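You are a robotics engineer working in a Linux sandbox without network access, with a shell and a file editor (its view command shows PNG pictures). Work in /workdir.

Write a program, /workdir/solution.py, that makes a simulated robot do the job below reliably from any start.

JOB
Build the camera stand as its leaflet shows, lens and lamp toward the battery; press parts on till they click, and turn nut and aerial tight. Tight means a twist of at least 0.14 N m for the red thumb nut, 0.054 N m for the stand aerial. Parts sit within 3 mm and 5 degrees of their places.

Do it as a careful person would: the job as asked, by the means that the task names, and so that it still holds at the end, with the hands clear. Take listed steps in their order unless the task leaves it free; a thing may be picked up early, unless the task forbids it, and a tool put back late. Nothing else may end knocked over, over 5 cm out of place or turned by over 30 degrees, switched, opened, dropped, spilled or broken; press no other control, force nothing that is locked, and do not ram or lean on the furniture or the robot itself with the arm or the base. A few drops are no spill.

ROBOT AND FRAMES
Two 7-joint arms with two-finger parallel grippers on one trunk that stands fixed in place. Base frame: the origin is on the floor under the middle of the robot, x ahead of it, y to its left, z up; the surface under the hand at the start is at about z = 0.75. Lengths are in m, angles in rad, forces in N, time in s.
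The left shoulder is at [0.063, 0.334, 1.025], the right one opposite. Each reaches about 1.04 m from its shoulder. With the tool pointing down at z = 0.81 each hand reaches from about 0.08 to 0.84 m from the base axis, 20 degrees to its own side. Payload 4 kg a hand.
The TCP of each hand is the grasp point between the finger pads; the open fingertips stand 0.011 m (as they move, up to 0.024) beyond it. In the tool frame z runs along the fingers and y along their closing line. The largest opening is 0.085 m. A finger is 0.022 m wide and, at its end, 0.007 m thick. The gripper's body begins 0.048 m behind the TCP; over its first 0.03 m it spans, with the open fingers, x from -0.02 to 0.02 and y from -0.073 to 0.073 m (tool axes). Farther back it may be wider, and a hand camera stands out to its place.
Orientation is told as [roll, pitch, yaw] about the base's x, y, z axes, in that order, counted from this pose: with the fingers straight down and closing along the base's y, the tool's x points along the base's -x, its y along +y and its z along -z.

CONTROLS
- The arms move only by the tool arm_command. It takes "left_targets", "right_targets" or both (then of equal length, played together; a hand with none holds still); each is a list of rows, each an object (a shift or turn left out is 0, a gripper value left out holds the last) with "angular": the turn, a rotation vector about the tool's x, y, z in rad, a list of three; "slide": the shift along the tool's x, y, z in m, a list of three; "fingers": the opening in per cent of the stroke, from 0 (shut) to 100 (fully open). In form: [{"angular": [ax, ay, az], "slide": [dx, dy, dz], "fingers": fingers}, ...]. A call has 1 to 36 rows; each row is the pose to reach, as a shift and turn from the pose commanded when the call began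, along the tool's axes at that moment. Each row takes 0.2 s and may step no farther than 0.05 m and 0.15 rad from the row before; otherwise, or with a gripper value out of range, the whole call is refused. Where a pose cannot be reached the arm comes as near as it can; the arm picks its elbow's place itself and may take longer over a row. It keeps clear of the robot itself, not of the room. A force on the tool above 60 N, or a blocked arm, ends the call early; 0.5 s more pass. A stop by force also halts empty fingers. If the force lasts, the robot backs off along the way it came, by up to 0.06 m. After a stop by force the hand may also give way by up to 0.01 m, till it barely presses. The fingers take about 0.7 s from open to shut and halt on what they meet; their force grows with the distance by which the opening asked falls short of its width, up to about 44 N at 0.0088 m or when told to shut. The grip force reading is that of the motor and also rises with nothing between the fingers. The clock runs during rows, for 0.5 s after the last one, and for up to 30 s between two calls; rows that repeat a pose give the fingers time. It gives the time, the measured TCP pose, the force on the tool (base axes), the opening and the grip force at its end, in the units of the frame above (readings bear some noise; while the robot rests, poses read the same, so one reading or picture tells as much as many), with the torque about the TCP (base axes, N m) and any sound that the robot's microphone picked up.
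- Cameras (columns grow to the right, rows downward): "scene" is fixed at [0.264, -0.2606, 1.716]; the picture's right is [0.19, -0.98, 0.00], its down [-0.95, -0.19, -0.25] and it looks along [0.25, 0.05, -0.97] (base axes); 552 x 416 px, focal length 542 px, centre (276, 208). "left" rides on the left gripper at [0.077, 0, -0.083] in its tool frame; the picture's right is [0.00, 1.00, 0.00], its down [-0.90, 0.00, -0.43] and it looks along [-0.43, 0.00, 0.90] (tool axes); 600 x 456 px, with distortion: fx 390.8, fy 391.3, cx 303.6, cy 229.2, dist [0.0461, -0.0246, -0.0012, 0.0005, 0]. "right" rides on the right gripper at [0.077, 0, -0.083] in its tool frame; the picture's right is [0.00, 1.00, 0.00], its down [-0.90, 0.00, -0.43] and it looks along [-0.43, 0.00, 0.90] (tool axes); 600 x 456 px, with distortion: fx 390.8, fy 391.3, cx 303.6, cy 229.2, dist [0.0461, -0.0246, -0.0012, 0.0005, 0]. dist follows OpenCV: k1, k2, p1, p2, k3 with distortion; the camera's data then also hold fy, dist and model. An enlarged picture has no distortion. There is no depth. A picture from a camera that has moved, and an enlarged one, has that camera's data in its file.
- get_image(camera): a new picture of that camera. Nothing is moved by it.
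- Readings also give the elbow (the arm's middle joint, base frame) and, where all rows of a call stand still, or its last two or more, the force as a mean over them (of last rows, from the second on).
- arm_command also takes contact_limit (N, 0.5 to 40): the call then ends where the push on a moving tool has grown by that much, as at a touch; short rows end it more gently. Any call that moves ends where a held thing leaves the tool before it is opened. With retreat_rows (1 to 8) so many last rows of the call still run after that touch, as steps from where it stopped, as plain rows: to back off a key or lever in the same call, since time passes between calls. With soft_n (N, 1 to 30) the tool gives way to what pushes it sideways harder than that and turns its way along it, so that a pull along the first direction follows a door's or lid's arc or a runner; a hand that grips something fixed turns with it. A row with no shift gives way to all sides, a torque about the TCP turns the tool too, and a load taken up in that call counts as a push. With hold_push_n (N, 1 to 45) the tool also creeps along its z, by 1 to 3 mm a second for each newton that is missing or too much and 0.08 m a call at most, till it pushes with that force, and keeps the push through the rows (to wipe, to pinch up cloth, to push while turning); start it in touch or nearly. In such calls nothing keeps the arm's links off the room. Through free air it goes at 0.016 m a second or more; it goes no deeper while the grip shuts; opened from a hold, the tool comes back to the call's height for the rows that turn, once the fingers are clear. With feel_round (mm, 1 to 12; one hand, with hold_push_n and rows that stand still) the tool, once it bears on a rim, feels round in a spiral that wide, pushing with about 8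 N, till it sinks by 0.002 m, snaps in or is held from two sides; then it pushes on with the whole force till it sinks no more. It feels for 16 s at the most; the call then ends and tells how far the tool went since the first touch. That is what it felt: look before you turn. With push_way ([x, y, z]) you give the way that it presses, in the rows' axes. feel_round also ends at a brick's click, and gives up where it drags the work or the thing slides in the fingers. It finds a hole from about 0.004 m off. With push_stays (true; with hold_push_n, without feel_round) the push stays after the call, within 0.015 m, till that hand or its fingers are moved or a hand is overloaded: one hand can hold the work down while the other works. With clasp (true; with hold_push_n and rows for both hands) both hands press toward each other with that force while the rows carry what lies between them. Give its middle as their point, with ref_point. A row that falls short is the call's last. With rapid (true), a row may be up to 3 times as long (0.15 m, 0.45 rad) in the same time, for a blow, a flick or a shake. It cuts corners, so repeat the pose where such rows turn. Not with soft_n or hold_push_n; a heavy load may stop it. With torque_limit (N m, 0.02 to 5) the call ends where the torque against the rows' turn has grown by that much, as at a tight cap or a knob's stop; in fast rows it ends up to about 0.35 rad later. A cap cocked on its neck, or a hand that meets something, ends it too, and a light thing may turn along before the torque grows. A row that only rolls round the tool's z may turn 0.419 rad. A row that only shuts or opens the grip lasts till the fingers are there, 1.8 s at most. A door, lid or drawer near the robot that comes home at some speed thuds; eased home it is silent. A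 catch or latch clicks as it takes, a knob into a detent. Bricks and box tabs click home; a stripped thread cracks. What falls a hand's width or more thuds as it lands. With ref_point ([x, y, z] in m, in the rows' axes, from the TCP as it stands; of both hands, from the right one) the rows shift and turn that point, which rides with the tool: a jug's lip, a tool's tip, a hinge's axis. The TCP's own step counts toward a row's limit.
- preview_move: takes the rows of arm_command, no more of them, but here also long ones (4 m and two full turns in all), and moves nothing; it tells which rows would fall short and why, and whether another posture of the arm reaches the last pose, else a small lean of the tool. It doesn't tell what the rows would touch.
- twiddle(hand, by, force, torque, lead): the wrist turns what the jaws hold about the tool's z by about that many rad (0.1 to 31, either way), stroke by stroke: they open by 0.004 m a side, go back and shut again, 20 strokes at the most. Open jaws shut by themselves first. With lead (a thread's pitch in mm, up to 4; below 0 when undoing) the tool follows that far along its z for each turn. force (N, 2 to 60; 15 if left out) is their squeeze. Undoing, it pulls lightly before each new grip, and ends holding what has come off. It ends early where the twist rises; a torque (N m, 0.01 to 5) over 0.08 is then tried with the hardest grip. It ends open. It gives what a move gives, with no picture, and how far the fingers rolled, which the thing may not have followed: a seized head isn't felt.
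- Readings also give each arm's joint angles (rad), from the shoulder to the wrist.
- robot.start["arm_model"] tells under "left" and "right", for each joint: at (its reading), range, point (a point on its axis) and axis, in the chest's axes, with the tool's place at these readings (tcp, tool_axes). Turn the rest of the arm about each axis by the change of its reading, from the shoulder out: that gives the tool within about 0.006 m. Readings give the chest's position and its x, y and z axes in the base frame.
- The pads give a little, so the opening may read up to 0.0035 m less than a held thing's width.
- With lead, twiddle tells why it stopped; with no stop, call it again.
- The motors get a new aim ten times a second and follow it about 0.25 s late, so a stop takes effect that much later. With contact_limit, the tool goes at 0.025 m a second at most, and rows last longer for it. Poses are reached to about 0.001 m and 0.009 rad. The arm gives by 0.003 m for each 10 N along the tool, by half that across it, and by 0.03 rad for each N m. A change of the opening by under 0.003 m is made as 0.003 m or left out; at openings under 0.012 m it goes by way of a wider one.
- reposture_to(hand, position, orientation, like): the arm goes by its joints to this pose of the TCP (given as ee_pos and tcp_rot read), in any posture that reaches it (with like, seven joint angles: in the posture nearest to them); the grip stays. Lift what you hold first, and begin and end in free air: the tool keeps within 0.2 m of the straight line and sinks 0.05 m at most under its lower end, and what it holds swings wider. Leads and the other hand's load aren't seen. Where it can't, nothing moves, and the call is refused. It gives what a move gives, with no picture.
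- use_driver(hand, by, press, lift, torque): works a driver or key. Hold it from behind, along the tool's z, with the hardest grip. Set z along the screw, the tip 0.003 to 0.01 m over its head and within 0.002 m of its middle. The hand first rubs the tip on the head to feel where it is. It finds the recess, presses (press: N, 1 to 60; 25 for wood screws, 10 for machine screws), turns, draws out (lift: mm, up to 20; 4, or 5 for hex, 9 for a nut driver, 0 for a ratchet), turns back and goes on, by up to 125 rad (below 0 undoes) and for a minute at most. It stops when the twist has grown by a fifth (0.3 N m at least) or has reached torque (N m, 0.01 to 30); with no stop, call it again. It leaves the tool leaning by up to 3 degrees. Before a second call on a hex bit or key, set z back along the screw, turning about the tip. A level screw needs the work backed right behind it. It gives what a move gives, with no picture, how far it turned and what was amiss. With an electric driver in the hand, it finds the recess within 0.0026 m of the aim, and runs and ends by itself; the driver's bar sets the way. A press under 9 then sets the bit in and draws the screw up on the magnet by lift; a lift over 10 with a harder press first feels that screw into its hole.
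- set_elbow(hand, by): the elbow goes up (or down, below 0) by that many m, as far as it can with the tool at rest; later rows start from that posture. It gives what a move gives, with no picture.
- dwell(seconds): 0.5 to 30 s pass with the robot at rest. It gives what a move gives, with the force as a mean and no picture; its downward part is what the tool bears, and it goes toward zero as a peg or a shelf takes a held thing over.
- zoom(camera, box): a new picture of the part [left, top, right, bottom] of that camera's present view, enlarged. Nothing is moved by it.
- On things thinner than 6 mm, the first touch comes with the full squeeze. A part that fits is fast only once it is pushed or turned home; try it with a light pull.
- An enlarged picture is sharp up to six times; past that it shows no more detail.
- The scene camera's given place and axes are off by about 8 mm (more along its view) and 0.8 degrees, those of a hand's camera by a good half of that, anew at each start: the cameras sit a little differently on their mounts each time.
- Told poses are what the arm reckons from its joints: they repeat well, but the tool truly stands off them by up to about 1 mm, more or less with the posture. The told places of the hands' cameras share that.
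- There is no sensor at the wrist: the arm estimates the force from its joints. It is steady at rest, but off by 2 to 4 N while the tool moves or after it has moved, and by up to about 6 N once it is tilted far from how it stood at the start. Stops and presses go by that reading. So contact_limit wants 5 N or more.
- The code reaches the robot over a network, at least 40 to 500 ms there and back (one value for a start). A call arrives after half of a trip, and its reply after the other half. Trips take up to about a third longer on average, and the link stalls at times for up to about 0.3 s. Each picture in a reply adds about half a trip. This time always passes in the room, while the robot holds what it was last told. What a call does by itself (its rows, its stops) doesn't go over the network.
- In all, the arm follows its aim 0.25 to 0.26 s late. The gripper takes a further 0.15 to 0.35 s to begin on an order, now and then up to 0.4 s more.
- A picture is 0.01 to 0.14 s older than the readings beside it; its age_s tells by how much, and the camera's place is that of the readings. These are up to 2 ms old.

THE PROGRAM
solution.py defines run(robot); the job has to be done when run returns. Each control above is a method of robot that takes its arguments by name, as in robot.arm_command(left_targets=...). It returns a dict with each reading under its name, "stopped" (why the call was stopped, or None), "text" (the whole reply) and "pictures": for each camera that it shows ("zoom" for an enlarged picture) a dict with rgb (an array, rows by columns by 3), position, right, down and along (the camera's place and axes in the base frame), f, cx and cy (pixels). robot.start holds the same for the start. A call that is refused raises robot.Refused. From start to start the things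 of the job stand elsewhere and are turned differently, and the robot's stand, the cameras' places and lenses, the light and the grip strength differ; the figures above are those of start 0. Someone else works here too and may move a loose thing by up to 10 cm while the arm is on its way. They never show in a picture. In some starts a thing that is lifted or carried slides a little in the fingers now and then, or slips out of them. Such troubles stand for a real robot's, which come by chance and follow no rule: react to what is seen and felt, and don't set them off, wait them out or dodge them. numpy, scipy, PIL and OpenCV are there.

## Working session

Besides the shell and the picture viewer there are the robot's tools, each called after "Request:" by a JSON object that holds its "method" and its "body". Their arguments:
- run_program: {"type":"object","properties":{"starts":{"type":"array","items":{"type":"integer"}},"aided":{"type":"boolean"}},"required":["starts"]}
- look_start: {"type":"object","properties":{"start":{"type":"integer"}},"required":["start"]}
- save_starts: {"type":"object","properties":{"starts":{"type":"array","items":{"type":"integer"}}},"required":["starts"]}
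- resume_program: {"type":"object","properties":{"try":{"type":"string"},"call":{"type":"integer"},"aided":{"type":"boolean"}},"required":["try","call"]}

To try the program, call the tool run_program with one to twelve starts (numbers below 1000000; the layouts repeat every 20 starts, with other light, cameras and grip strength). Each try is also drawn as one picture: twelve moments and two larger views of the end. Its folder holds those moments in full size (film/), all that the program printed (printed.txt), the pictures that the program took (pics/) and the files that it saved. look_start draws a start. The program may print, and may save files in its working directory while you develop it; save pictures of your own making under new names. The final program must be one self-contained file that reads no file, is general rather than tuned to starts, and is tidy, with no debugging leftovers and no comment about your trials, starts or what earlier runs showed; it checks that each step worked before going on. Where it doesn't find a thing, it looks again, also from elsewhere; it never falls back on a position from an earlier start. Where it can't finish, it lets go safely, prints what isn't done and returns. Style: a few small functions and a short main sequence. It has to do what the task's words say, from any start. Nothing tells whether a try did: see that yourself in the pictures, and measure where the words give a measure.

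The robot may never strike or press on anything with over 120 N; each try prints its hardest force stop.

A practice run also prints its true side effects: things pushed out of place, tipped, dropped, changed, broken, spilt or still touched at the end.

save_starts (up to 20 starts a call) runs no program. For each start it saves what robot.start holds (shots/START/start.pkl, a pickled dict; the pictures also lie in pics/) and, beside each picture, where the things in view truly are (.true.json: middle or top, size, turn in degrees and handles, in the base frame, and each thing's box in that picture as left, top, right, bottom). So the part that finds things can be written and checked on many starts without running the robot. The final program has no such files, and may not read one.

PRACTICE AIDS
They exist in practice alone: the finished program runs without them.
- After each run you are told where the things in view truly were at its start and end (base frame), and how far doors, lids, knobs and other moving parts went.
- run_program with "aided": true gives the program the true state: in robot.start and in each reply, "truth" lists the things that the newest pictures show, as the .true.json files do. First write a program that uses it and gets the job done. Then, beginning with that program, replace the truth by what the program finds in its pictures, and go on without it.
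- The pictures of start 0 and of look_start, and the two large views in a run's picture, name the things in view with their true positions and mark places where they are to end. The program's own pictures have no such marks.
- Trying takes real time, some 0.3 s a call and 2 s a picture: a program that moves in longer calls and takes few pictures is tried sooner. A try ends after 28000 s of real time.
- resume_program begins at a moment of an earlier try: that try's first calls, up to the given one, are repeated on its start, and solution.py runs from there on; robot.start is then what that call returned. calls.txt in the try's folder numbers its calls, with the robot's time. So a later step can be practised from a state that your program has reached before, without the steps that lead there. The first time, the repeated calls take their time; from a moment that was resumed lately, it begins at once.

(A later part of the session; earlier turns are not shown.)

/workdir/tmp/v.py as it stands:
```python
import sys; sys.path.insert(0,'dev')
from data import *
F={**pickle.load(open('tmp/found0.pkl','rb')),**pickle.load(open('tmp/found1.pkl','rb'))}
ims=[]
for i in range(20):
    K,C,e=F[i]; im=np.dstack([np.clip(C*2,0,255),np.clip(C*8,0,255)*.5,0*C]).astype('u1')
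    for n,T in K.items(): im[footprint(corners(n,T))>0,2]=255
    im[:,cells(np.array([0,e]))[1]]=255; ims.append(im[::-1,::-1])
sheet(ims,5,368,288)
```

```bash
cd /workdir && cat src/6_plan.py
```

```text
# ---------------------------------------------------------------- planning

@functools.lru_cache
def hand_points(opening):
    """Points all over the hand (tool frame), and which of them belong to the pads."""
    groups = []
    for width, depth, z0, z1, x, y in hand_boxes(opening):
        step = 7 if depth < 10 else 14
        axes = [np.linspace(low, high, int((high - low) / step) + 2) for low, high in
                ((x - width / 2, x + width / 2), (y - depth / 2, y + depth / 2), (z0, z1))]
        grid = np.stack(np.meshgrid(*axes, indexing="ij"), -1)
        skin = np.ones(grid.shape[:3], bool)
        skin[1:-1, 1:-1, 1:-1] = False
        groups.append(np.c_[grid[skin], np.full(skin.sum(), depth < 10)])
    points = np.vstack(groups)
    return points[:, :3], points[:, 3] > 0


class Ground:
    """A map of how high things stand on the table, grown by several margins, and the wall beside it."""

    MARGINS, PRICES = (0, 2.5, 5, 10, 20), np.array([100, 3, 1.5, 1, 0.5])

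    def __init__(self, clutter, wall, things):
        heights, self.wall = clutter.copy(), wall
        for name, T in things.items():
            for solid in SHAPES[name].solids:
                points = apply(T, solid.corners)
                heights = np.maximum(heights, footprint(points) * np.float32(points[:, 2].max() - TABLE))
        self.levels = np.array([cv2.dilate(heights + margin * (heights > 0), disc(margin)) for margin in self.MARGINS])

    def under(self, points):
        """How far each point lies under the map, for each margin."""
        row, column = cells(points)
        return self.levels[:, row, column] + np.float32(TABLE - points[..., 2])

    def price(self, poses, points):
        """What it costs to have the points at each of the poses: 0 with room to spare, 100 or more on a clash."""
        points = apply(np.array(poses), points)
        aside = points[..., 1].min(-1) - self.wall
        return self.PRICES @ (self.under(points).max(-1) > 0.5) + 100 * (aside < 5) + 3 * (aside < 30)

    def hand_price(self, tools, opening):
        points, pads = hand_points(opening)
        low = apply(np.array(tools), points[~pads])[..., 2].min(-1) < TABLE + 5
        return np.maximum(self.price(tools, points[~pads]), 0.6 * self.price(tools, points[pads])) + 100 * low

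    def inward(self, T):
        """The pose, moved as far from the wall as an upright hand needs to turn."""
        return at(y=max(0, self.wall + 125 - T[1, 3])) @ T

    def spots(self, near, count=6):
        """Free places on the table where a part can be put down, the roomiest and nearest first."""
        spots = np.array([at(x, y, TABLE) for x in range(340, 660, 20) for y in range(-560, -60, 20)])
        places, found = spots[:, :2, 3], []
        prices = np.linalg.norm(places - near[:2], axis=1) / 200 + np.linalg.norm(places - [500, -300], axis=1) / 200
        for diameter in (40, 80, 130, 190):
            prices += self.price(spots, np.c_[ring(diameter, 40), np.full(40, diameter / 8)]) * 2 / diameter
        for _ in range(count):
            found.append(spots[prices.argmin()])
            prices[np.linalg.norm(places - found[-1][:2, 3], axis=1) < 70] = np.inf
        return found


# At which turns of the hand (degrees) each part may be gripped, how high above its underside the fingertips are
# in a grip from above, and at what height a slanting or sideways grip aims.
ROUND, SQUARE = range(0, 360, 30), (0, 90, 180, 270)
GRIPS = {
    "battery": (SQUARE, 24, 24), "aerial": (ROUND, 26, 30), "column": (SQUARE, 56, 58), "bridge": (SQUARE, 2.5, 5),
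    "nut": (ROUND, 3.5, 8), "camera": (SQUARE, 22, 26), "lamp": (SQUARE, 24, 28), "filter": (SQUARE, 44.5, 46),
    "microphone": (SQUARE, 42, 44),
}
LEANS = (0, 35, -35, 55, -55, 90, -90, 125, -125, 145, -145, 180)

# The leaflet's steps in their order. Each part goes on a parent, at a pose in that one's frame, in one of some
# turns, and is held at one of some turns of the hand. It meets its seat `entry` mm above that pose, and slides on
# freely until `touch` mm are left.
Seat = collections.namedtuple("Seat", "parent pose turns holds entry touch")
SEATS = {
    "battery": Seat("foot", at(0, -36, 20), (0,), SQUARE, 16, 3),
    "aerial": Seat("foot", at(58, -36, 20), ROUND, ROUND, 7.6, 3.2),
    "column": Seat("foot", at(0, 20, 20), (0,), SQUARE, 20, 1),
    "bridge": Seat("column", at(z=85), (0,), SQUARE, 24, 0),
    "nut": Seat("column", at(z=95), ROUND, ROUND, 14, 7.3),
    "camera": Seat("bridge", at(-58, 0, 10), (0,), (90, 270), 8.7, 2),
    "lamp": Seat("bridge", at(58, 0, 10), (0,), (90, 270), 8.7, 2),
    "filter": Seat("lamp", at(0, -14.6, 11.6), (0,), SQUARE, 40, 0),
    "microphone": Seat("camera", at(0, 0, 34), ROUND, SQUARE, 14, 1),
}
ORDER, BUILT = list(SEATS), {"foot": HERE}
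for _name, _seat in SEATS.items():
    BUILT[_name] = BUILT[_seat.parent] @ _seat.pose
# For a thread: its pitch (mm), the twist to ask for (N m) and the least turn (rad) in which it can run home.
THREADS = {"aerial": (0.75, 0.11, 12), "nut": (1.0, 0.35, 28)}
# For a part that clicks: the hardest push (N) to give it while it is still gripped.
CLICKS = {"battery": 34, "column": 34, "camera": 0, "lamp": 0, "microphone": 0}

BACK_OFF, REGRIP, IMPOSSIBLE = at(z=-65), 6, 50
Grip = collections.namedtuple("Grip", "pose width opening price mounts")
Move = collections.namedtuple("Move", "price grip target final")


def suits(tools):
    """Whether the fingers close on a level line and the hand leans no more than the table allows."""
    slant = np.degrees(np.arctan2(tools[..., 2, 0], -tools[..., 2, 2]))
    return (np.abs(tools[..., 2, 1]) < 0.15) & (slant > -43) & (slant < 58)


def aims(name):
    """Places for the fingertips in a part's frame, each with a price and whether the part can be mounted from it."""
    turns, upright, sideways = GRIPS[name]
    for turn, lean in itertools.product(turns, LEANS):
        aim = at(z=sideways if lean else upright) @ rz(turn) @ ry(lean) @ DOWN
        yield aim @ at(z=10 if lean else 0), 0, turn in SEATS[name].holds
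    for rest, turn in itertools.product(rests(name), SQUARE):
        length, width, height = np.ptp(corners(name, rz(-turn) @ rest), axis=0)
        skewed = [(0, -12), (0, 12)] if width > 2 * length else []
        for share, skew in [(-0.36, 0), (-0.2, 0), (0, 0), (0.2, 0), (0.36, 0)] + skewed:
            aim = inv(rest) @ rz(turn + skew) @ at(share * min(length, 100), 0, max(height - 28, 0)) @ DOWN
            yield aim, 6 + 10 * abs(share) + abs(skew) / 3, False


def grips(name):
    """The ways to hold a part, each with the tool's pose in the part's frame."""
    for aim, price, mounts in aims(name):
        across = apply(inv(aim), SHAPES[name].corners)[:, 1]
        tips, width = aim @ at(y=(across.min() + across.max()) / 2), np.ptp(across)
        lacks = [(1.5 + 11 * abs(T[2, 0]) - T[2, 3]) / -T[2, 2] for T in np.array(rests(name) + [HERE]) @ tips
                 if suits(T)]
        if lacks and width < 65:
            for spare, risk in ((18, 0), (7, 5)):
                yield Grip(tips @ at(z=-max(0, *lacks) - fingertip(width)), width, round(width) + spare,
                           price + risk, mounts)


def reach_price(reach, *stages):
    room = reach.room(*stages)
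    return np.where(room < 0.03, 100, 0) + 16 * (0.5 - room) ** 2


def grip_prices(ground, reach, places, grip):
    """What it costs to have the open hand round a part at each of its places, and to come and go there."""
    tools, prices = np.array(places) @ grip.pose, np.full(len(places), np.inf)
    fitting = suits(tools)
    if fitting.any():
        tools = tools[fitting]
        prices[fitting] = reach_price(reach, tools, tools @ BACK_OFF, at(z=90) @ tools) + np.max(
            [ground.hand_price(tools @ at(z=-back), grip.opening) for back in (0, 30, 65)], axis=0)
    return np.where(prices < IMPOSSIBLE, prices + grip.price / 2, np.inf)


def mount_prices(ground, reach, name, seats, grip):
    """What it costs to mount a part from this grip in each of its seats. A thread needs room to turn."""
    upright, possible = grip.pose[2, 2] < -0.97, grip.mounts
    if name in THREADS and possible:
        sweep = [seats[0] @ rz(turn) @ grip.pose for turn in range(0, 180, 10)]
        possible = upright and ground.hand_price(sweep, round(grip.width) + 8).max() < IMPOSSIBLE
    return grip_prices(ground, reach, seats, grip) + 15 * (not upright) if possible else np.full(len(seats), np.inf)


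def stopovers(ground, name, near):
    """Poses in which a part can be left on the table between two grips."""
    extents = [np.ptp(corners(name, rest), axis=0) for rest in rests(name)]
    steady = [rest for rest, size in zip(rests(name), extents) if min(size[:2]) > 0.15 * size[2]]
    poses = np.array([spot @ rz(yaw) @ rest for spot in ground.spots(near) for yaw in ROUND for rest in steady])
    return poses[ground.price(at(z=1) @ poses, SHAPES[name].samples[::4, :3]) < 3]


def takings(ground, reach, name, source, mounted=False):
    """The grips by which a part can be taken where it is, and their prices."""
    priced = [(grip, (mount_prices(ground, reach, name, [source], grip) if mounted else
                      grip_prices(ground, reach, [source], grip))[0]) for grip in grips(name)]
    return [(grip, price) for grip, price in priced if price < np.inf]


def cheapest(starts, prices, targets, finals=0):
    """The cheapest move from one of the priced grips to one of the targets, or None."""
    moves = [Move(price + extra, grip, target, number < finals) for (grip, price), row in zip(starts, prices)
             for number, (target, extra) in enumerate(zip(targets, row)) if extra < np.inf]
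    return min(moves, key=lambda move: move.price, default=None)


def move_aside(ground, reach, name, source, starts):
    """The cheapest move of a part to a free place."""
    stops = stopovers(ground, name, middle(name, source))
    return cheapest(starts, [grip_prices(ground, reach, stops, grip) for grip, _ in starts], stops)


def move_on(ground, reach, name, source, starts, seats):
    """The first of the cheapest row of moves that brings a part into one of its seats."""
    direct = cheapest(starts, [mount_prices(ground, reach, name, seats, grip) for grip, _ in starts], seats, len(seats))
    if not starts or (direct and direct.price < 2 * REGRIP):
        return direct
    ways = [grip for grip, _ in starts] + [grip for grip in grips(name) if grip.price == 0]
    stops = stopovers(ground, name, middle(name, source))
    prices = mounting = np.array([mount_prices(ground, reach, name, seats, grip) for grip in ways])
    stopping = np.array([grip_prices(ground, reach, stops, grip) for grip in ways])
    for _ in range(4):
        onward = (stopping + prices.min(1)[:, None])[len(starts):].min(0)
        prices = np.c_[mounting, stopping + REGRIP + onward]
    return cheapest(starts, prices, [*seats, *stops], len(seats))
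```

```bash
cd /workdir && cat src/7_bench.py
```

```text
# ---------------------------------------------------------------- the workplace

OVERVIEW = at(400, -380, 1080) @ rz(25) @ DOWN
STATIONS = [at(x, y, 1080 - 1.5 * lean) @ rz(yaw) @ ry(lean) @ DOWN for x, y, yaw, lean in (
    (340, -470, 0, 0), (540, -470, 10, 0), (540, -470, 90, 0), (670, -440, 175, 20), (670, -160, 195, 20),
    (500, -100, 270, 0), (450, -330, 190, 0), (520, -200, 90, 0), (380, -150, 50, 0), (480, -270, 25, 0))]
TOWARD_ROBOT, SEEN = rz(-88), 0.45


class Bench:
    """What is known about the table and the things on it, and the right arm's ways over them."""

    def __init__(self, robot):
        self.arm, self.reach = Arm(robot, "right"), Reach(robot.start)
        self.clutter, self.things, self.mounted = np.zeros(MAP, np.float32), {}, {}
        self.load = self.grip = self.seated = None
        self.done, self.misses = 0, 0
        self.inspected, self.doubtful, self.calibrated = set(), True, False
        self.random = np.random.default_rng(0)
        self.mount("foot", HERE)

    def mount(self, name, T):
        """Counts a part to the stand from now on, at pose T in the foot's frame; or no longer, if T is None."""
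        self.mounted = {part: place for part, place in {**self.mounted, name: T}.items() if place is not None}
        SHAPES["stand"] = Shape(*[piece.moved(place) for part, place in self.mounted.items()
                                  for piece in SHAPES[part].pieces], spacing=2)

    def place(self, name):
        if name == self.load:
            return self.arm.tool @ inv(self.grip.pose)
        return self.things["stand"] @ self.mounted[name] if name in self.mounted else self.things[name]

    def seat(self, name):
        return self.place(SEATS[name].parent) @ SEATS[name].pose

    def ground(self, *without, built=()):
        """The map of the table without some things, and with the `built` parts already in their seats."""
        names = {*self.things, *(self.mounted if self.things else ())} - {"stand", *without}
        things = {name: self.place(name) for name in names}
        things.update({name: self.things["stand"] @ BUILT[name] for name in built})
        return Ground(self.clutter, self.reach.wall, things)

    def blockers(self, name, T):
        names = [*self.things, self.load, *(self.mounted if name in self.mounted else ())]
        others = [other for other in names if other and not (other == "stand" and name in self.mounted)]
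        return blockers(name, T, {other: self.place(other) for other in others})

    def load_points(self):
        return apply(inv(self.grip.pose), SHAPES[self.load].samples[::3, :3]) if self.load else np.zeros((0, 3))

    def travel(self, T):
        """Takes the hand and its load to T, over everything on the table and clear of the wall."""
        arm, ground, start = self.arm, self.ground(), self.arm.tool
        spin = wrap(heading(T) - heading(start))
        spin += 2 * np.pi * round((self.reach.posture(T)[6] - arm.reading("joint angles")[6] - spin) / 2 / np.pi)
        stations, way = [start, *map(ground.inward, (start, upright(start), upright(T), T)), T], [start]
        for A, B, turn in zip(stations, stations[1:], (0, 0, spin, 0, 0)):
            way += glide(A, B, turn, stride=30, twist=0.135) if max(*gap(A, B), abs(turn)) > 1 else []
        points = apply(np.array(way), np.r_[hand_points(round(arm.opening))[0], self.load_points()])
        lifts = np.maximum(ground.under(points)[-1].max(-1) + 20, 0)
        if np.linalg.norm(T[:2, 3] - start[:2, 3]) > 80:
            tops = [corners(name, place)[:, 2].max() for name, place in self.things.items() if name != "stand"]
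            lifts = np.maximum(lifts, max(tops, default=TABLE) + 15 - points[..., 2].min(-1))
        heights = ndimage.maximum_filter1d(np.array(way)[:, 2, 3] + lifts, 5)
        arm.move(*[self.reach.drawn_in(at(z=height - A[2, 3]) @ A) for A, height in zip(way, heights)], T)
        if gap(arm.tool, T)[0] > 4 or gap(arm.tool, T)[1] > 2:
            raise Trouble("the arm fell short of its aim")

    def outlook(self, name, T, views):
        """The best pose for a close look at a thing, from another side than in the views taken so far."""
        centre, size = middle(name, T), np.ptp(corners(name, T), axis=0).max()
        tools = np.array([at(*centre) @ rz(yaw) @ at(z=90 + 0.45 * size + extra) @ DOWN @ at(x=30)
                          for extra in (0, 70) for yaw in ROUND])
        sight = np.linspace(MOUNT[:3, 3], (-30, 0, 80 + 0.45 * size), 30)
        ground = self.ground(name)
        prices = ground.hand_price(tools, 85) + ground.price(tools, sight) / 20 + reach_price(self.reach, tools)
        prices += np.repeat([0, 3], len(ROUND)) - 0.3 * tools[:, :3, 0] @ self.arm.tool[:3, 0]
        for view in views:
            prices += 1.5 * (1 + tools[:, :3, 0] @ view.tool[:3, 0]) ** 2
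        return tools[prices.argmin()]

    def look_from(self, T):
        """Takes the hand to T, where empty fingers open out of the camera's way."""
        self.travel(T)
        if not self.load and self.arm.opening < 80:
            self.arm.open(85)

    def look_round(self, name, T, views):
        """One more close picture of a thing."""
        self.look_from(self.outlook(name, T, views))
        return views + [self.arm.close_up(corners(name, T), 15)]

    def glance(self, name, points):
        """The pose of a resting thing after a close look at the points from where the hand is, or None."""
        view, T = self.arm.close_up(points), self.place(name)
        seen, found = fit([view], SHAPES[name], T, reaches=COARSE, blockers=self.blockers(name, T))
        return seen if found > SEEN and gap(seen, T)[0] < 6 else None

    def remeasure(self, name, points):
        """Notes exactly how a mounted part sits, if it shows near the points. A slender one hardly shows its turn."""
        T = self.glance(name, points)
        if T is not None:
            T = inv(self.things["stand"]) @ T
            self.mount(name, pose(T[:3, 3], turn_of(self.mounted[name])) if SAME_AFTER.get(name, 360) <= 90 else T)
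        return T is not None

    def sight(self, name):
        """Makes sure that a thing is where it was, and notes its exact pose."""
        if name in self.mounted:
            self.sight("stand")
            if not self.remeasure(name, corners(name, self.place(name))):
                self.mount(name, None)
                raise Trouble(f"the {name} does not sit in its place")
        else:
            T = self.glance(name, corners(name, self.things[name]))
            if T is None:
                raise Trouble(f"the {name} is not where it was")
            self.things[name] = T
        return self.place(name)

    def inspect(self, name):
        """Looks at a loose part from near by, and from more sides until it is clear which way it lies."""
        T, views = self.things[name], []
        for _ in range(3):
            views = self.look_round(name, T, views)
            fits = [fit(views, SHAPES[name], guess, reaches=COARSE, blockers=self.blockers(name, T))
                    for guess in alternatives(name, T)]
            T, found = max(fits, key=lambda result: result[1])
            if found < SEEN:
                raise Trouble(f"the {name} is not where it should be")
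            if all(alike(name, T, other) or share < found - 0.15 for other, share in fits):
                break
        self.things[name] = T
        self.inspected.add(name)

    def calibrate(self, views):
        """Finds where the camera truly sits on the hand, by looking at the stand's foot from all round."""
        trials = []
        for _, guess in Survey(views, []).options("stand", {})[:4]:
            for View.correction in (HERE, at(7), at(-7), at(0, 7), at(0, -7)):
                trials.append((*fit(views, SHAPES["stand"], guess, reaches=(12,) + FROM_AFAR, calibrate=True),
                               View.correction))
        T, found, View.correction = max(trials, key=lambda trial: trial[1], default=(None, 0, HERE))
        if found < SEEN:
            raise Trouble("the stand's foot is not to be seen")
        close = []
        for _ in range(4):
            close = self.look_round("stand", T, close)
        T, found = fit(close + views, SHAPES["stand"], T, calibrate=True)
        if fit(close, SHAPES["stand"], T)[1] < SEEN:
            raise Trouble("the stand's foot is not where it was")
        self.calibrated = True

    def survey(self):
        """Looks over the whole table and finds everything anew."""
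        views = []
        for station in STATIONS:
            self.look_from(at(*self.random.uniform(-12, 12, 2)) @ station)
            views.append(self.arm.picture())
        if not self.calibrated:
            rough = Survey(views, [])
            self.reach.wall, self.clutter = rough.right_edge(), rough.clutter({})
            self.calibrate(views)
        survey, things = Survey(views, [self.load_points()] if self.load else []), {}
        for name in RESTS:
            T = None if name in (*self.mounted, self.load) else survey.find(name, things)
            if T is not None:
                things[name] = turned_like(name, T, self.things.get(name, TOWARD_ROBOT))
        if "stand" not in things:
            raise Trouble("the stand is not to be seen")
        self.things, self.clutter, self.reach.wall = things, survey.clutter(things), survey.right_edge()
        self.inspected, self.doubtful = set(), False
```

```bash
cd /workdir && cat src/8_job.py
```

```text
# ---------------------------------------------------------------- handling the parts

def holds(arm, grip):
    return max(grip.width - 6, 2) < arm.opening < grip.width + 3


def unscrew(arm, name, grip):
    """Turns a gripped part back until it is off its thread."""
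    (lead, torque, _), height, rolled = THREADS[name], arm.tool[2, 3], 0
    for _ in range(8):
        rolled += arm.twiddle(-12, lead, 2 * torque)[0]
        if holds(arm, grip):
            return
        arm.rise(height + lead * rolled / 2 / np.pi - arm.tool[2, 3])
    raise Trouble(f"the {name} does not come off")


def take(bench, name, grip):
    """Closes the fingers on a part, notes how it sits between them, and lifts it off the stand if it is on there."""
    arm = bench.arm
    arm.open(grip.opening)
    bench.travel(bench.place(name) @ grip.pose @ BACK_OFF)
    tool = bench.sight(name) @ grip.pose
    arm.move(tool @ BACK_OFF)
    if arm.feel(tool, stride=15, limit=8) and gap(arm.tool, tool)[0] > 2:
        arm.move(arm.tool @ BACK_OFF)
        raise Trouble(f"something is in the way at the {name}")
    arm.trim(tool)
    arm.open(0)
    if not holds(arm, grip):
        arm.open(grip.opening)
        arm.move(arm.tool @ BACK_OFF)
        raise Trouble(f"the fingers missed the {name}")
    x, _, z = (inv(tool) @ arm.tool)[:3, 3]
    if name in bench.mounted and name in THREADS:
        unscrew(arm, name, grip)
    bench.load, bench.grip, bench.misses = name, grip._replace(pose=grip.pose @ at(x, 0, z)), 0
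    if bench.things.pop(name, None) is None:
        bench.mount(name, None)
        arm.feel(at(z=SEATS[name].entry + 5) @ arm.tool, stride=5, limit=10)


def release(bench):
    bench.arm.open(bench.grip.opening)
    bench.load = None
    bench.arm.move(bench.arm.tool @ BACK_OFF)


def let_go(bench):
    """Lowers the load onto a free place until it touches, whichever way it hangs in the fingers."""
    arm = bench.arm
    spot = bench.ground().spots(arm.tool[:3, 3])[0]
    bench.travel(pose(spot[:3, 3] + [0, 0, 130], turn_of(arm.tool)))
    arm.feel(at(z=-125) @ arm.tool, stride=5, limit=6)
    release(bench)


def check_grip(bench):
    """Looks whether the load has slid in the fingers and allows for that. False if that calls for a new plan."""
    arm, name, T = bench.arm, bench.load, bench.place(bench.load)
    if not holds(arm, bench.grip):
        raise Trouble(f"the {name} has left the fingers")
    view, pads = arm.close_up(corners(name, T), 15), arm.tool @ at(z=12)
    seen, found = fit([view], SHAPES[name], T, IN_HAND, pads, COARSE)
    for turn, drop in itertools.product((0, 12, -12, 25, -25, 40, -40, 60, -60), (0, 8, 16)):
        guess = at(z=-drop) @ pads @ ry(turn) @ inv(pads) @ T
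        other, share = fit([view], SHAPES[name], guess, IN_HAND, pads, COARSE) if found < 0.8 else (T, 0)
        if share > found + 0.1:
            seen, found = other, share
    if found < SEEN:
        let_go(bench)
        raise Trouble(f"the {name} was not in the fingers as it should be")
    if view.apart(corners(name, T), corners(name, seen)) > 1.2:
        bench.grip = bench.grip._replace(pose=inv(seen) @ arm.tool)
    return gap(seen, T)[0] < 8 and gap(seen, T)[1] < 8


def put_down(bench, target):
    """Sets the load on the table."""
    arm, name = bench.arm, bench.load
    bench.travel(at(z=35) @ target @ bench.grip.pose)
    if not check_grip(bench):
        return
    arm.move(at(z=14) @ target @ bench.grip.pose)
    arm.feel(at(z=-5) @ target @ bench.grip.pose, limit=6)
    if bench.place(name)[2, 3] - target[2, 3] > 7 or not holds(arm, bench.grip):
        arm.rise(20)
        raise Trouble(f"the {name} did not come down on the table")
    bench.things[name] = target
    release(bench)


def insert(bench, target):
    """Lowers the load into its seat, feeling round for the way in if it meets the rim."""
    arm, name, seat = bench.arm, bench.load, SEATS[bench.load]
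    turned = inv(bench.place(seat.parent)) @ target
    bench.travel(at(z=seat.entry + 25) @ target @ bench.grip.pose)
    if not check_grip(bench):
        return
    bench.sight("stand")
    if seat.parent != "foot":
        bench.remeasure(seat.parent, apply(target, np.c_[rect(40, 40), [0, seat.entry] * 2]))
    target = bench.place(seat.parent) @ turned
    arm.move(at(z=seat.entry + 5) @ target @ bench.grip.pose)
    arm.trim(at(z=seat.entry + 5) @ target @ bench.grip.pose)
    arm.clicked = False
    arm.feel(at(z=-4) @ target @ bench.grip.pose)
    if bench.place(name)[2, 3] - target[2, 3] > seat.touch + 2 and holds(arm, bench.grip):
        arm.push(10, lean=0, feel_round=3)
    if not (arm.clicked or (-3 < bench.place(name)[2, 3] - target[2, 3] < seat.touch + 2.5 and holds(arm, bench.grip))):
        arm.rise(seat.entry + 20)
        bench.misses += 1
        bench.grip = bench.grip._replace(mounts=bench.misses < 2)
        raise Trouble(f"the {name} did not go into its seat")
    bench.mount(name, bench.mounted[seat.parent] @ seat.pose)
    bench.seated = name


def push_till_click(arm, most):
    """Pushes harder and harder until it clicks, and eases off again."""
    forces = [force for force in (10, 16, 22, 28, 34, 40, 45) if force <= most and not arm.clicked]
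    for force in forces:
        arm.push(force)
        if arm.clicked or force == forces[-1]:
            return arm.push(2)


def press(bench, name):
    """Presses on a part's top with the shut fingers."""
    arm, top = bench.arm, at(z=SHAPES[name].corners[:, 2].max() + fingertip(0))
    tools = np.array([bench.place(name) @ top @ rz(turn) @ DOWN for turn in SEATS[name].holds])
    tool = tools[(bench.ground().hand_price(at(z=3) @ tools, 0) + reach_price(bench.reach, tools)).argmin()]
    bench.travel(at(z=40) @ tool)
    tool = inv(bench.place(name)) @ tool
    tool = bench.sight(name) @ tool
    arm.open(0)
    arm.move(at(z=12) @ tool)
    arm.feel(at(z=-7) @ tool, stride=3, limit=6)
    on_top = abs(arm.tool[2, 3] - tool[2, 3]) < 5
    if on_top:
        push_till_click(arm, 45)
    arm.rise(60)
    if not on_top:
        raise Trouble(f"the {name} does not sit right")


def screw(bench, name):
    """Turns a part about its axis until the twist has risen and a further try gets it no farther."""
    arm, (lead, torque, least), rolled = bench.arm, THREADS[name], 0
    centred = at(*bench.things["stand"][:2] @ bench.mounted[name][:, 3] - arm.tool[:2, 3]) @ upright(arm.tool)
    if gap(arm.tool, centred)[0] > 1.8 or gap(arm.tool, centred)[1] > 2:
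        arm.open(bench.grip.width + 10)
        arm.move(centred)
    for _ in range(8):
        turn, stopped = arm.twiddle(20, lead, torque)
        rolled += turn
        if stopped and turn < 0.3:
            return rolled > least
        if not stopped and rolled > least + 20:
            break
    return False


def fasten(bench, name):
    """Makes a seated part fast and lets it go. If that fails, the part will be lifted off and seated anew."""
    arm, fast, bench.seated = bench.arm, True, None
    if name in THREADS:
        fast = screw(bench, name)
    if bench.load:
        push_till_click(arm, CLICKS.get(name, 0))
        release(bench)
    if name in CLICKS:
        if not arm.clicked:
            press(bench, name)
        fast, arm.clicked = arm.clicked, False
    else:
        bench.look_from(bench.outlook(name, bench.place(name), []))
        bench.sight(name)
    if fast:
        bench.done += 1
    elif name == "camera":
        print("The camera does not click on this shoe, so the bridge has to be turned round.")
        bench.mount("bridge", bench.mounted["bridge"] @ rz(180))
        bench.done = ORDER.index("bridge")
    else:
        raise Trouble(f"the {name} is not fast")


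# ---------------------------------------------------------------- the job

def starts(bench, name, ground):
    """The priced grips with which a part's next move can begin."""
    if name == bench.load:
        return [(bench.grip, 0)]
    if name in bench.mounted:
        return takings(ground, bench.reach, name, bench.place(name), mounted=True)
    if name not in bench.things:
        raise Trouble(f"the {name} is not to be seen")
    if name not in bench.inspected:
        bench.inspect(name)
    return takings(ground, bench.reach, name, bench.things[name])


def plan(bench, name, *without):
    ground = bench.ground(name, *without)
    grips_now = starts(bench, name, ground)
    seats = [bench.seat(name) @ rz(turn) for turn in SEATS[name].turns]
    return move_on(ground, bench.reach, name, bench.place(name), grips_now, seats)


def carry(bench, name, move):
    if not bench.load:
        take(bench, name, move.grip)
    (insert if move.final else put_down)(bench, move.target)


def set_aside(bench, name):
    """Moves a part to a free place, well away from where the stand will grow."""
    grips_now = starts(bench, name, bench.ground(name))
    ground = bench.ground(name, built=[part for part in ORDER if part != name])
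    move = move_aside(ground, bench.reach, name, bench.place(name), grips_now)
    if move:
        return carry(bench, name, move)
    if bench.load:
        let_go(bench)
    raise Trouble(f"there is no good way to set the {name} aside")


def hemmed_in(bench):
    """The loose parts that would be hard to get at once the stand has grown."""
    def price(name, built):
        grips_then = takings(bench.ground(name, built=built), bench.reach, name, bench.things[name])
        return min([price for _, price in grips_then], default=np.inf)

    return [name for number, name in enumerate(ORDER)
            if name in bench.things and price(name, ORDER[:number]) > price(name, ()) + 4]


def culprit(bench, name):
    """The loose part that keeps another from being mounted."""
    ends = np.array([bench.seat(name)[:3, 3], middle(name, bench.place(name))])
    others = [other for other in bench.things if other in ORDER and other != name]
    others.sort(key=lambda other: np.linalg.norm(ends - middle(other, bench.things[other]), axis=1).min())
    for other in others[:3]:
        if plan(bench, name, other):
            return other
    raise Trouble(f"there is no way to mount the {name}")


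def take_stock(bench):
    """Looks over the table anew and clears the room round the stand."""
    bench.arm.call("dwell", seconds=1)
    if bench.load in bench.mounted:
        release(bench)
    if bench.load and not holds(bench.arm, bench.grip):
        bench.load = None
    bench.survey()
    for name in hemmed_in(bench):
        if not bench.load:
            set_aside(bench, name)


def step(bench):
    """Does the one thing that is due next."""
    name = ORDER[bench.done]
    too_early = [part for part in ORDER[bench.done + 1:] if part in bench.mounted]
    if name == bench.seated or (name in CLICKS and name in bench.mounted and bench.arm.clicked):
        fasten(bench, name)
    elif bench.doubtful:
        take_stock(bench)
    elif bench.load not in (None, name):
        set_aside(bench, bench.load)
    elif too_early:
        set_aside(bench, too_early[-1])
    elif move := plan(bench, name):
        carry(bench, name, move)
    else:
        set_aside(bench, bench.load or culprit(bench, name))


def get_ready(robot, bench):
    """Parks the left hand and brings the right arm into a posture that leaves its wrist room to turn."""
    Arm(robot, "left").move(at(380, 420, 1100) @ DOWN)
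    bench.arm.rise(OVERVIEW[2, 3] - bench.arm.tool[2, 3])
    if bench.arm.reading("joint angles")[6] > 0:
        bench.arm.reposture(OVERVIEW, bench.reach.posture(OVERVIEW))


def withdraw(bench):
    """Lets go of whatever is still held and takes the hand clear."""
    if bench.load:
        let_go(bench)
    bench.look_from(OVERVIEW)


def attempt(action, *arguments):
    """Whether the action went through without trouble."""
    try:
        action(*arguments)
        return True
    except Trouble as trouble:
        print(f"Trouble: {trouble}.")
        return False


def run(robot):
    bench, steps, troubles = Bench(robot), 0, 0
    attempt(get_ready, robot, bench)
    while bench.done < len(ORDER) and steps < 150 and troubles < 20:
        steps += 1
        if not attempt(step, bench):
            bench.doubtful, troubles = True, troubles + 1
    attempt(withdraw, bench)
    left = ORDER[bench.done:]
    print(f"Not done: {', '.join(left)}." if left else "The camera stand is built.")
```

```bash
cd /workdir && cat dev/tail.py dev/resume.py dev/v.py tmp/sub.py mk.sh
```

```text
# ================= dev logging
import pickle, time, traceback, inspect as _inspect
np.set_printoptions(precision=1, suppress=True, linewidth=220)
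RESUME = globals().get('RESUME')
LOG, STAT, B = [], dict(elbow=999.0, calls=0), [None]
TN = {'foot':'stand foot','stand':'stand foot','battery':'stand battery','aerial':'stand aerial','column':'stand column','bridge':'stand bridge','nut':'red thumb nut','camera':'stand camera','lamp':'stand lamp','filter':'lamp filter','microphone':'plug-in microphone'}
TRUTH, MARKS = {}, []
def _who():
    return '/'.join(f.function for f in _inspect.stack(0)[2:7][::-1] if f.function[0] not in '_<' and f.function not in ('glance', 'rows', 'follow', 'carry', 'step', 'attempt', 'run', 'call'))
def _name(shape): return next(n for n, s in SHAPES.items() if s is shape)
def _save():
    pickle.dump(dict(log=LOG, corr=View.correction, marks=MARKS, start=STAT.get('start')), open('views.pkl', 'wb'))
def _keep(v, tag, items):
    if not hasattr(v, 'jpg'): v.jpg = cv2.imencode('.jpg', v.rgb, [cv2.IMWRITE_JPEG_QUALITY, 96, cv2.IMWRITE_JPEG_SAMPLING_FACTOR, cv2.IMWRITE_JPEG_SAMPLING_FACTOR_444])[1]
    LOG.append(dict(tag=tag, png=v.jpg, f=v.f, c=v.centre, told=v.told, items=items, opening=B[0].arm.opening, mounted=dict(B[0].mounted), things=dict(B[0].things), load=B[0].load, truth=dict(TRUTH)))
    return len(LOG) - 1
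_fit = fit
def fit(views, shape, T, *a, **k):
    T2, s = _fit(views, shape, T, *a, **k)
    who = _who()
    if 'check_grip' in who:
        STAT.setdefault('grips', []).append((s, T2, T))
        if len(STAT['grips']) > 1: return T2, s
    if 'find' not in who and 'inspect' not in who and not (k.get('calibrate') and len(views) == len(STATIONS)):
        n = _name(shape); D = inv(T) @ T2; e = ''
        if TN.get(n) in TRUTH: e = 'true-err %s' % (apply(T2, (SHAPES['foot'] if n == 'stand' else shape).middle[None])[0] - 1000 * np.array(TRUTH[TN[n]]['centre']))
        print('   see#%d' % _keep(views[0], who, [(n, T2)]), who, n, D[:3, 3], np.degrees(turn_of(D)), round(float(s), 2), e, 'apart %.1f' % views[0].apart(corners(n, T), corners(n, T2)) if 'check_grip' in who else '')
    if 'inspect' in who: STAT.setdefault('alts', []).append((s, T2, views))
    return T2, s
_insp = Bench.inspect
def _inspect_(self, name):
    STAT['alts'] = []; T0 = self.things[name]
    try: _insp(self, name)
    finally:
        for k in (1, 2, 3):
            A = sorted([x for x in STAT['alts'] if len(x[2]) == k], key=lambda x: -x[0])
            if A: print('   inspect#%d' % _keep(A[0][2][-1], 'inspect', [(name, A[0][1])]), name, k, [round(float(x[0]), 2) for x in A[:4]], np.array(gap(A[0][1], T0)), 'up', A[0][1][2, :3])
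Bench.inspect = _inspect_
_call = Arm.call
def _call_(self, control, **k):
    r = _call(self, control, **k); STAT['calls'] += 1
    for t in self.reply.get('truth', []): TRUTH[t['name']] = t
    if self.side == 'right':
        b = B[0]; d = 1000 * self.reading('elbow')[1] - b.reach.wall
        if b.calibrated: STAT['elbow'] = min(STAT['elbow'], d)
        if d < 110 and b.calibrated: print('   !elbow', round(d), self.tool[:3, 3], self.reading('joint angles'))
        special = control != 'arm_command' or 'hold_push_n' in k
        if special or r or self.reply.get('heard'):
            e = ''
            if b.load and 'stand' in b.things: e = (inv(b.seat(b.load)) @ b.place(b.load))[:3, 3] if SEATS[b.load].parent in b.mounted else ''
            if len(e) and np.abs(e).max() > 60: e = 'z %.1f' % (corners(b.load, b.place(b.load))[:, 2].min() - TABLE)
            print('   t%d' % self.reply['t'], _who(), {x: y for x, y in k.items() if x in ('hold_push_n', 'feel_round', 'torque')} or '', e if len(e) else self.tool[:3, 3], 'F', self.reading('ft_force'), 'w', round(self.opening, 1), self.reply.get('fingers rolled', ''), (r or '').replace('stopped in row','row').replace('the force on the tool changed by as much as was asked; the','touch')[:70].replace(' (right hand)',''), self.reply.get('heard') or '')
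    return r
Arm.call = _call_
for _m in ('picture', 'close_up'):
    def _wrap(f):
        def g(self, *a, **k):
            rob = self.robot
            class R:
                def __getattr__(s, n):
                    def h(**kk):
                        r = getattr(rob, n)(**kk)
                        for t in r.get('truth', []): TRUTH[t['name']] = t
                        if r.get('heard'): print('   heard', r['heard'])
                        return r
                    return h
            self.robot = R()
            try: return f(self, *a, **k)
            finally: self.robot = rob
        return g
    setattr(Arm, _m, _wrap(getattr(Arm, _m)))
_binit = Bench.__init__
def _binit_(self, robot): B[0] = self; _binit(self, robot)
Bench.__init__ = _binit_
_sinit = Survey.__init__
def _sinit_(self, views, load): STAT['views'] = views; _sinit(self, views, load)
Survey.__init__ = _sinit_
_survey = Bench.survey
def _survey_(self):
    old = dict(self.things); STAT['views'] = []
    try: _survey(self)
    finally:
        ids = [_keep(v, 'survey', list(self.things.items())) for v in STAT['views']]
        if LOG: LOG[-1]['clutter'] = self.clutter
    print('  survey t%d' % self.arm.reply['t'], '#', ids[:1], 'wall', self.reach.wall, 'missing', [n for n in RESTS if n not in self.things and n not in self.mounted and n != self.load],
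          'moved', {n: np.array(gap(T, old[n])) for n, T in self.things.items() if n in old and np.linalg.norm(middle(n, T) - middle(n, old[n])) > 4},
          'off', {n: round(e) for n, T in self.things.items() if TN.get(n) in TRUTH and n != 'stand' and (e := np.linalg.norm(middle(n, T) - 1000 * np.array(TRUTH[TN[n]]['centre']))) > 3})
Bench.survey = _survey_
_travel = Bench.travel
def _travel_(self, T):
    try: _travel(self, T)
    finally:
        q, a = self.reach.posture(T), self.arm.reading('joint angles'); g = gap(self.arm.tool, T)
        if g[0] > 2 or g[1] > 1 or abs(q[6] - a[6]) > 0.7: print('   !travel', _who(), T[:3, 3], np.array(g), 'q', a * 10, 'model', q * 10)
Bench.travel = _travel_
_carry = carry
def carry(bench, name, move):
    sl = lambda t: round(np.degrees(np.arctan2(t[2, 0], -t[2, 2])))
    print('==', name, 't%d' % bench.arm.reply['t'], 'MOUNT' if move.final else 'move', 'price %.1f' % move.price, 'grip %.0f/%d *%d' % (move.grip.width, move.grip.opening, move.grip.price), 'slant', sl(bench.place(name) @ move.grip.pose), sl(move.target @ move.grip.pose), bench.place(name)[:3, 3], '->', move.target[:3, 3])
    _carry(bench, name, move)
_check = check_grip
def check_grip(bench):
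    G = bench.grip.pose; STAT['grips'] = []; r = _check(bench)
    if G is not bench.grip.pose: D = inv(bench.grip.pose) @ G; print('   SLID', inv(bench.grip.pose)[:3, 3] - inv(G)[:3, 3], np.degrees(turn_of(D)), 'found', round(float(STAT['grips'][0][0]), 2), round(float(max(g[0] for g in STAT['grips'])), 2), r)
    return r
_step = step
import zlib, os
def step(bench):
    d = {k: v for k, v in vars(bench).items() if k not in ('arm', 'reach', 'grip')}
    d['grip'] = tuple(bench.grip) if bench.grip else None
    MARKS.append((bench.arm.reply['t'], zlib.compress(pickle.dumps((d, bench.reach.wall, View.correction, bench.arm.clicked)))))
    print('-- mark', len(MARKS) - 1, 't%.1f' % bench.arm.reply['t'], 'real', round(time.time() - STAT['t0']))
    _step(bench)
_ready = get_ready
def get_ready(robot, bench):
    if RESUME is None: return _ready(robot, bench)
    d, bench.reach.wall, View.correction, bench.arm.clicked = pickle.loads(zlib.decompress(RESUME['mark']))
    vars(bench).update(d); bench.grip = Grip(*d['grip']) if d['grip'] else None; bench.mount('foot', HERE)
_run = run
def run(robot):
    t0 = STAT['t0'] = time.time()
    if RESUME is not None:
        robot.start = {**RESUME['start'], **{k: v for k, v in robot.start.items() if k != 'pictures'}}
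    STAT['start'] = {k: v for k, v in robot.start.items() if k != 'truth'}
    try: _run(robot)
    except Exception: traceback.print_exc(file=__import__('sys').stdout)
    finally: _save()
    print('END t', B[0].arm.reply['t'], 'elbow', round(STAT['elbow']), 'calls', STAT['calls'], 'pics', len(LOG), 'real', round(time.time() - t0))
    for n, T in B[0].mounted.items(): print('  ', n, (inv(BUILT[n]) @ T)[:3, 3], round(np.degrees(heading(T)), 1), end='')
    print()
# usage: resume.py RUN MARK  -> builds solution.py that goes on from that mark; prints the call number
import sys,glob,pickle,base64,zlib,os
run=glob.glob(f'/workdir/runs/{sys.argv[1]}*')[0]; d=pickle.load(open(run+'/views.pkl','rb')); t,mark=d['marks'][int(sys.argv[2])]
start=dict(d['start']); import numpy as np
start['pictures']={k:{**v,'rgb':np.zeros_like(v['rgb'])} for k,v in start['pictures'].items()}
blob=base64.b64encode(zlib.compress(pickle.dumps(dict(start=start,mark=mark))))
open('/workdir/tmp/resume_head.py','w').write(f"\nimport pickle,zlib,base64\nRESUME=pickle.loads(zlib.decompress(base64.b64decode({blob!r})))\n")
os.system('cd /workdir; ./mk.sh tmp/resume_head.py dev/tail.py '+' '.join(sys.argv[3:]))
calls=[l.split() for l in open(run+'/calls.txt') if l.split() and l.split()[0].isdigit()]
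print(os.path.basename(run),'t',t,[' '.join(c) for c in calls if abs(float(c[1])-t)<0.35])
import sys; sys.path.insert(0,'/workdir/dev')
from show import *
import glob
def loadlog(run):
    d=pickle.load(open(glob.glob(f'/workdir/runs/{run}*')[0]+'/views.pkl','rb')); View.correction=d['corr']; return d['log']
def view(e):
    rgb=cv2.imdecode(e['png'],1); t=e['told']
    return View(dict(rgb=rgb,f=e['f'],cx=e['c'][0],cy=e['c'][1],position=t[:3,3]/1000,right=t[:3,0],down=t[:3,1],along=t[:3,2]),e['opening'])
def stand(e): SHAPES['stand']=Shape(*[p.moved(T) for n,T in e['mounted'].items() for p in SHAPES[n].pieces],spacing=2)
if __name__=='__main__':
    L=loadlog(sys.argv[1]); idx=list(eval(sys.argv[2])); cols=int(sys.argv[3]) if len(sys.argv)>3 else 3; w=int(sys.argv[4]) if len(sys.argv)>4 else 500
    ims=[]
    for i in idx:
        e=L[i]; stand(e); ims.append(overlay(cv2.imdecode(e['png'],1),e['f'],e['c'],e['told']@View.correction,e['items']))
    sheet(ims,cols,w,int(w*.76),labels=[f"{i} {L[i]['tag'].split('/')[-1]} {L[i]['items'][0][0] if L[i]['items'] else ''}" for i in idx])
def sub(path, old, new):
    path='/workdir/'+path; s=open(path).read(); assert s.count(old)==1,(path,old,s.count(old)); open(path,'w').write(s.replace(old,new))
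def between(path, a, b, new):
    path='/workdir/'+path; s=open(path).read(); i=s.index(a); j=s.index(b,i) if b else len(s); open(path,'w').write(s[:i]+new+s[j:])
#!/bin/bash
# usage: mk.sh [dev/tail.py ...]
cd /workdir; cat src/[1-8]*.py "$@" > solution.py
```

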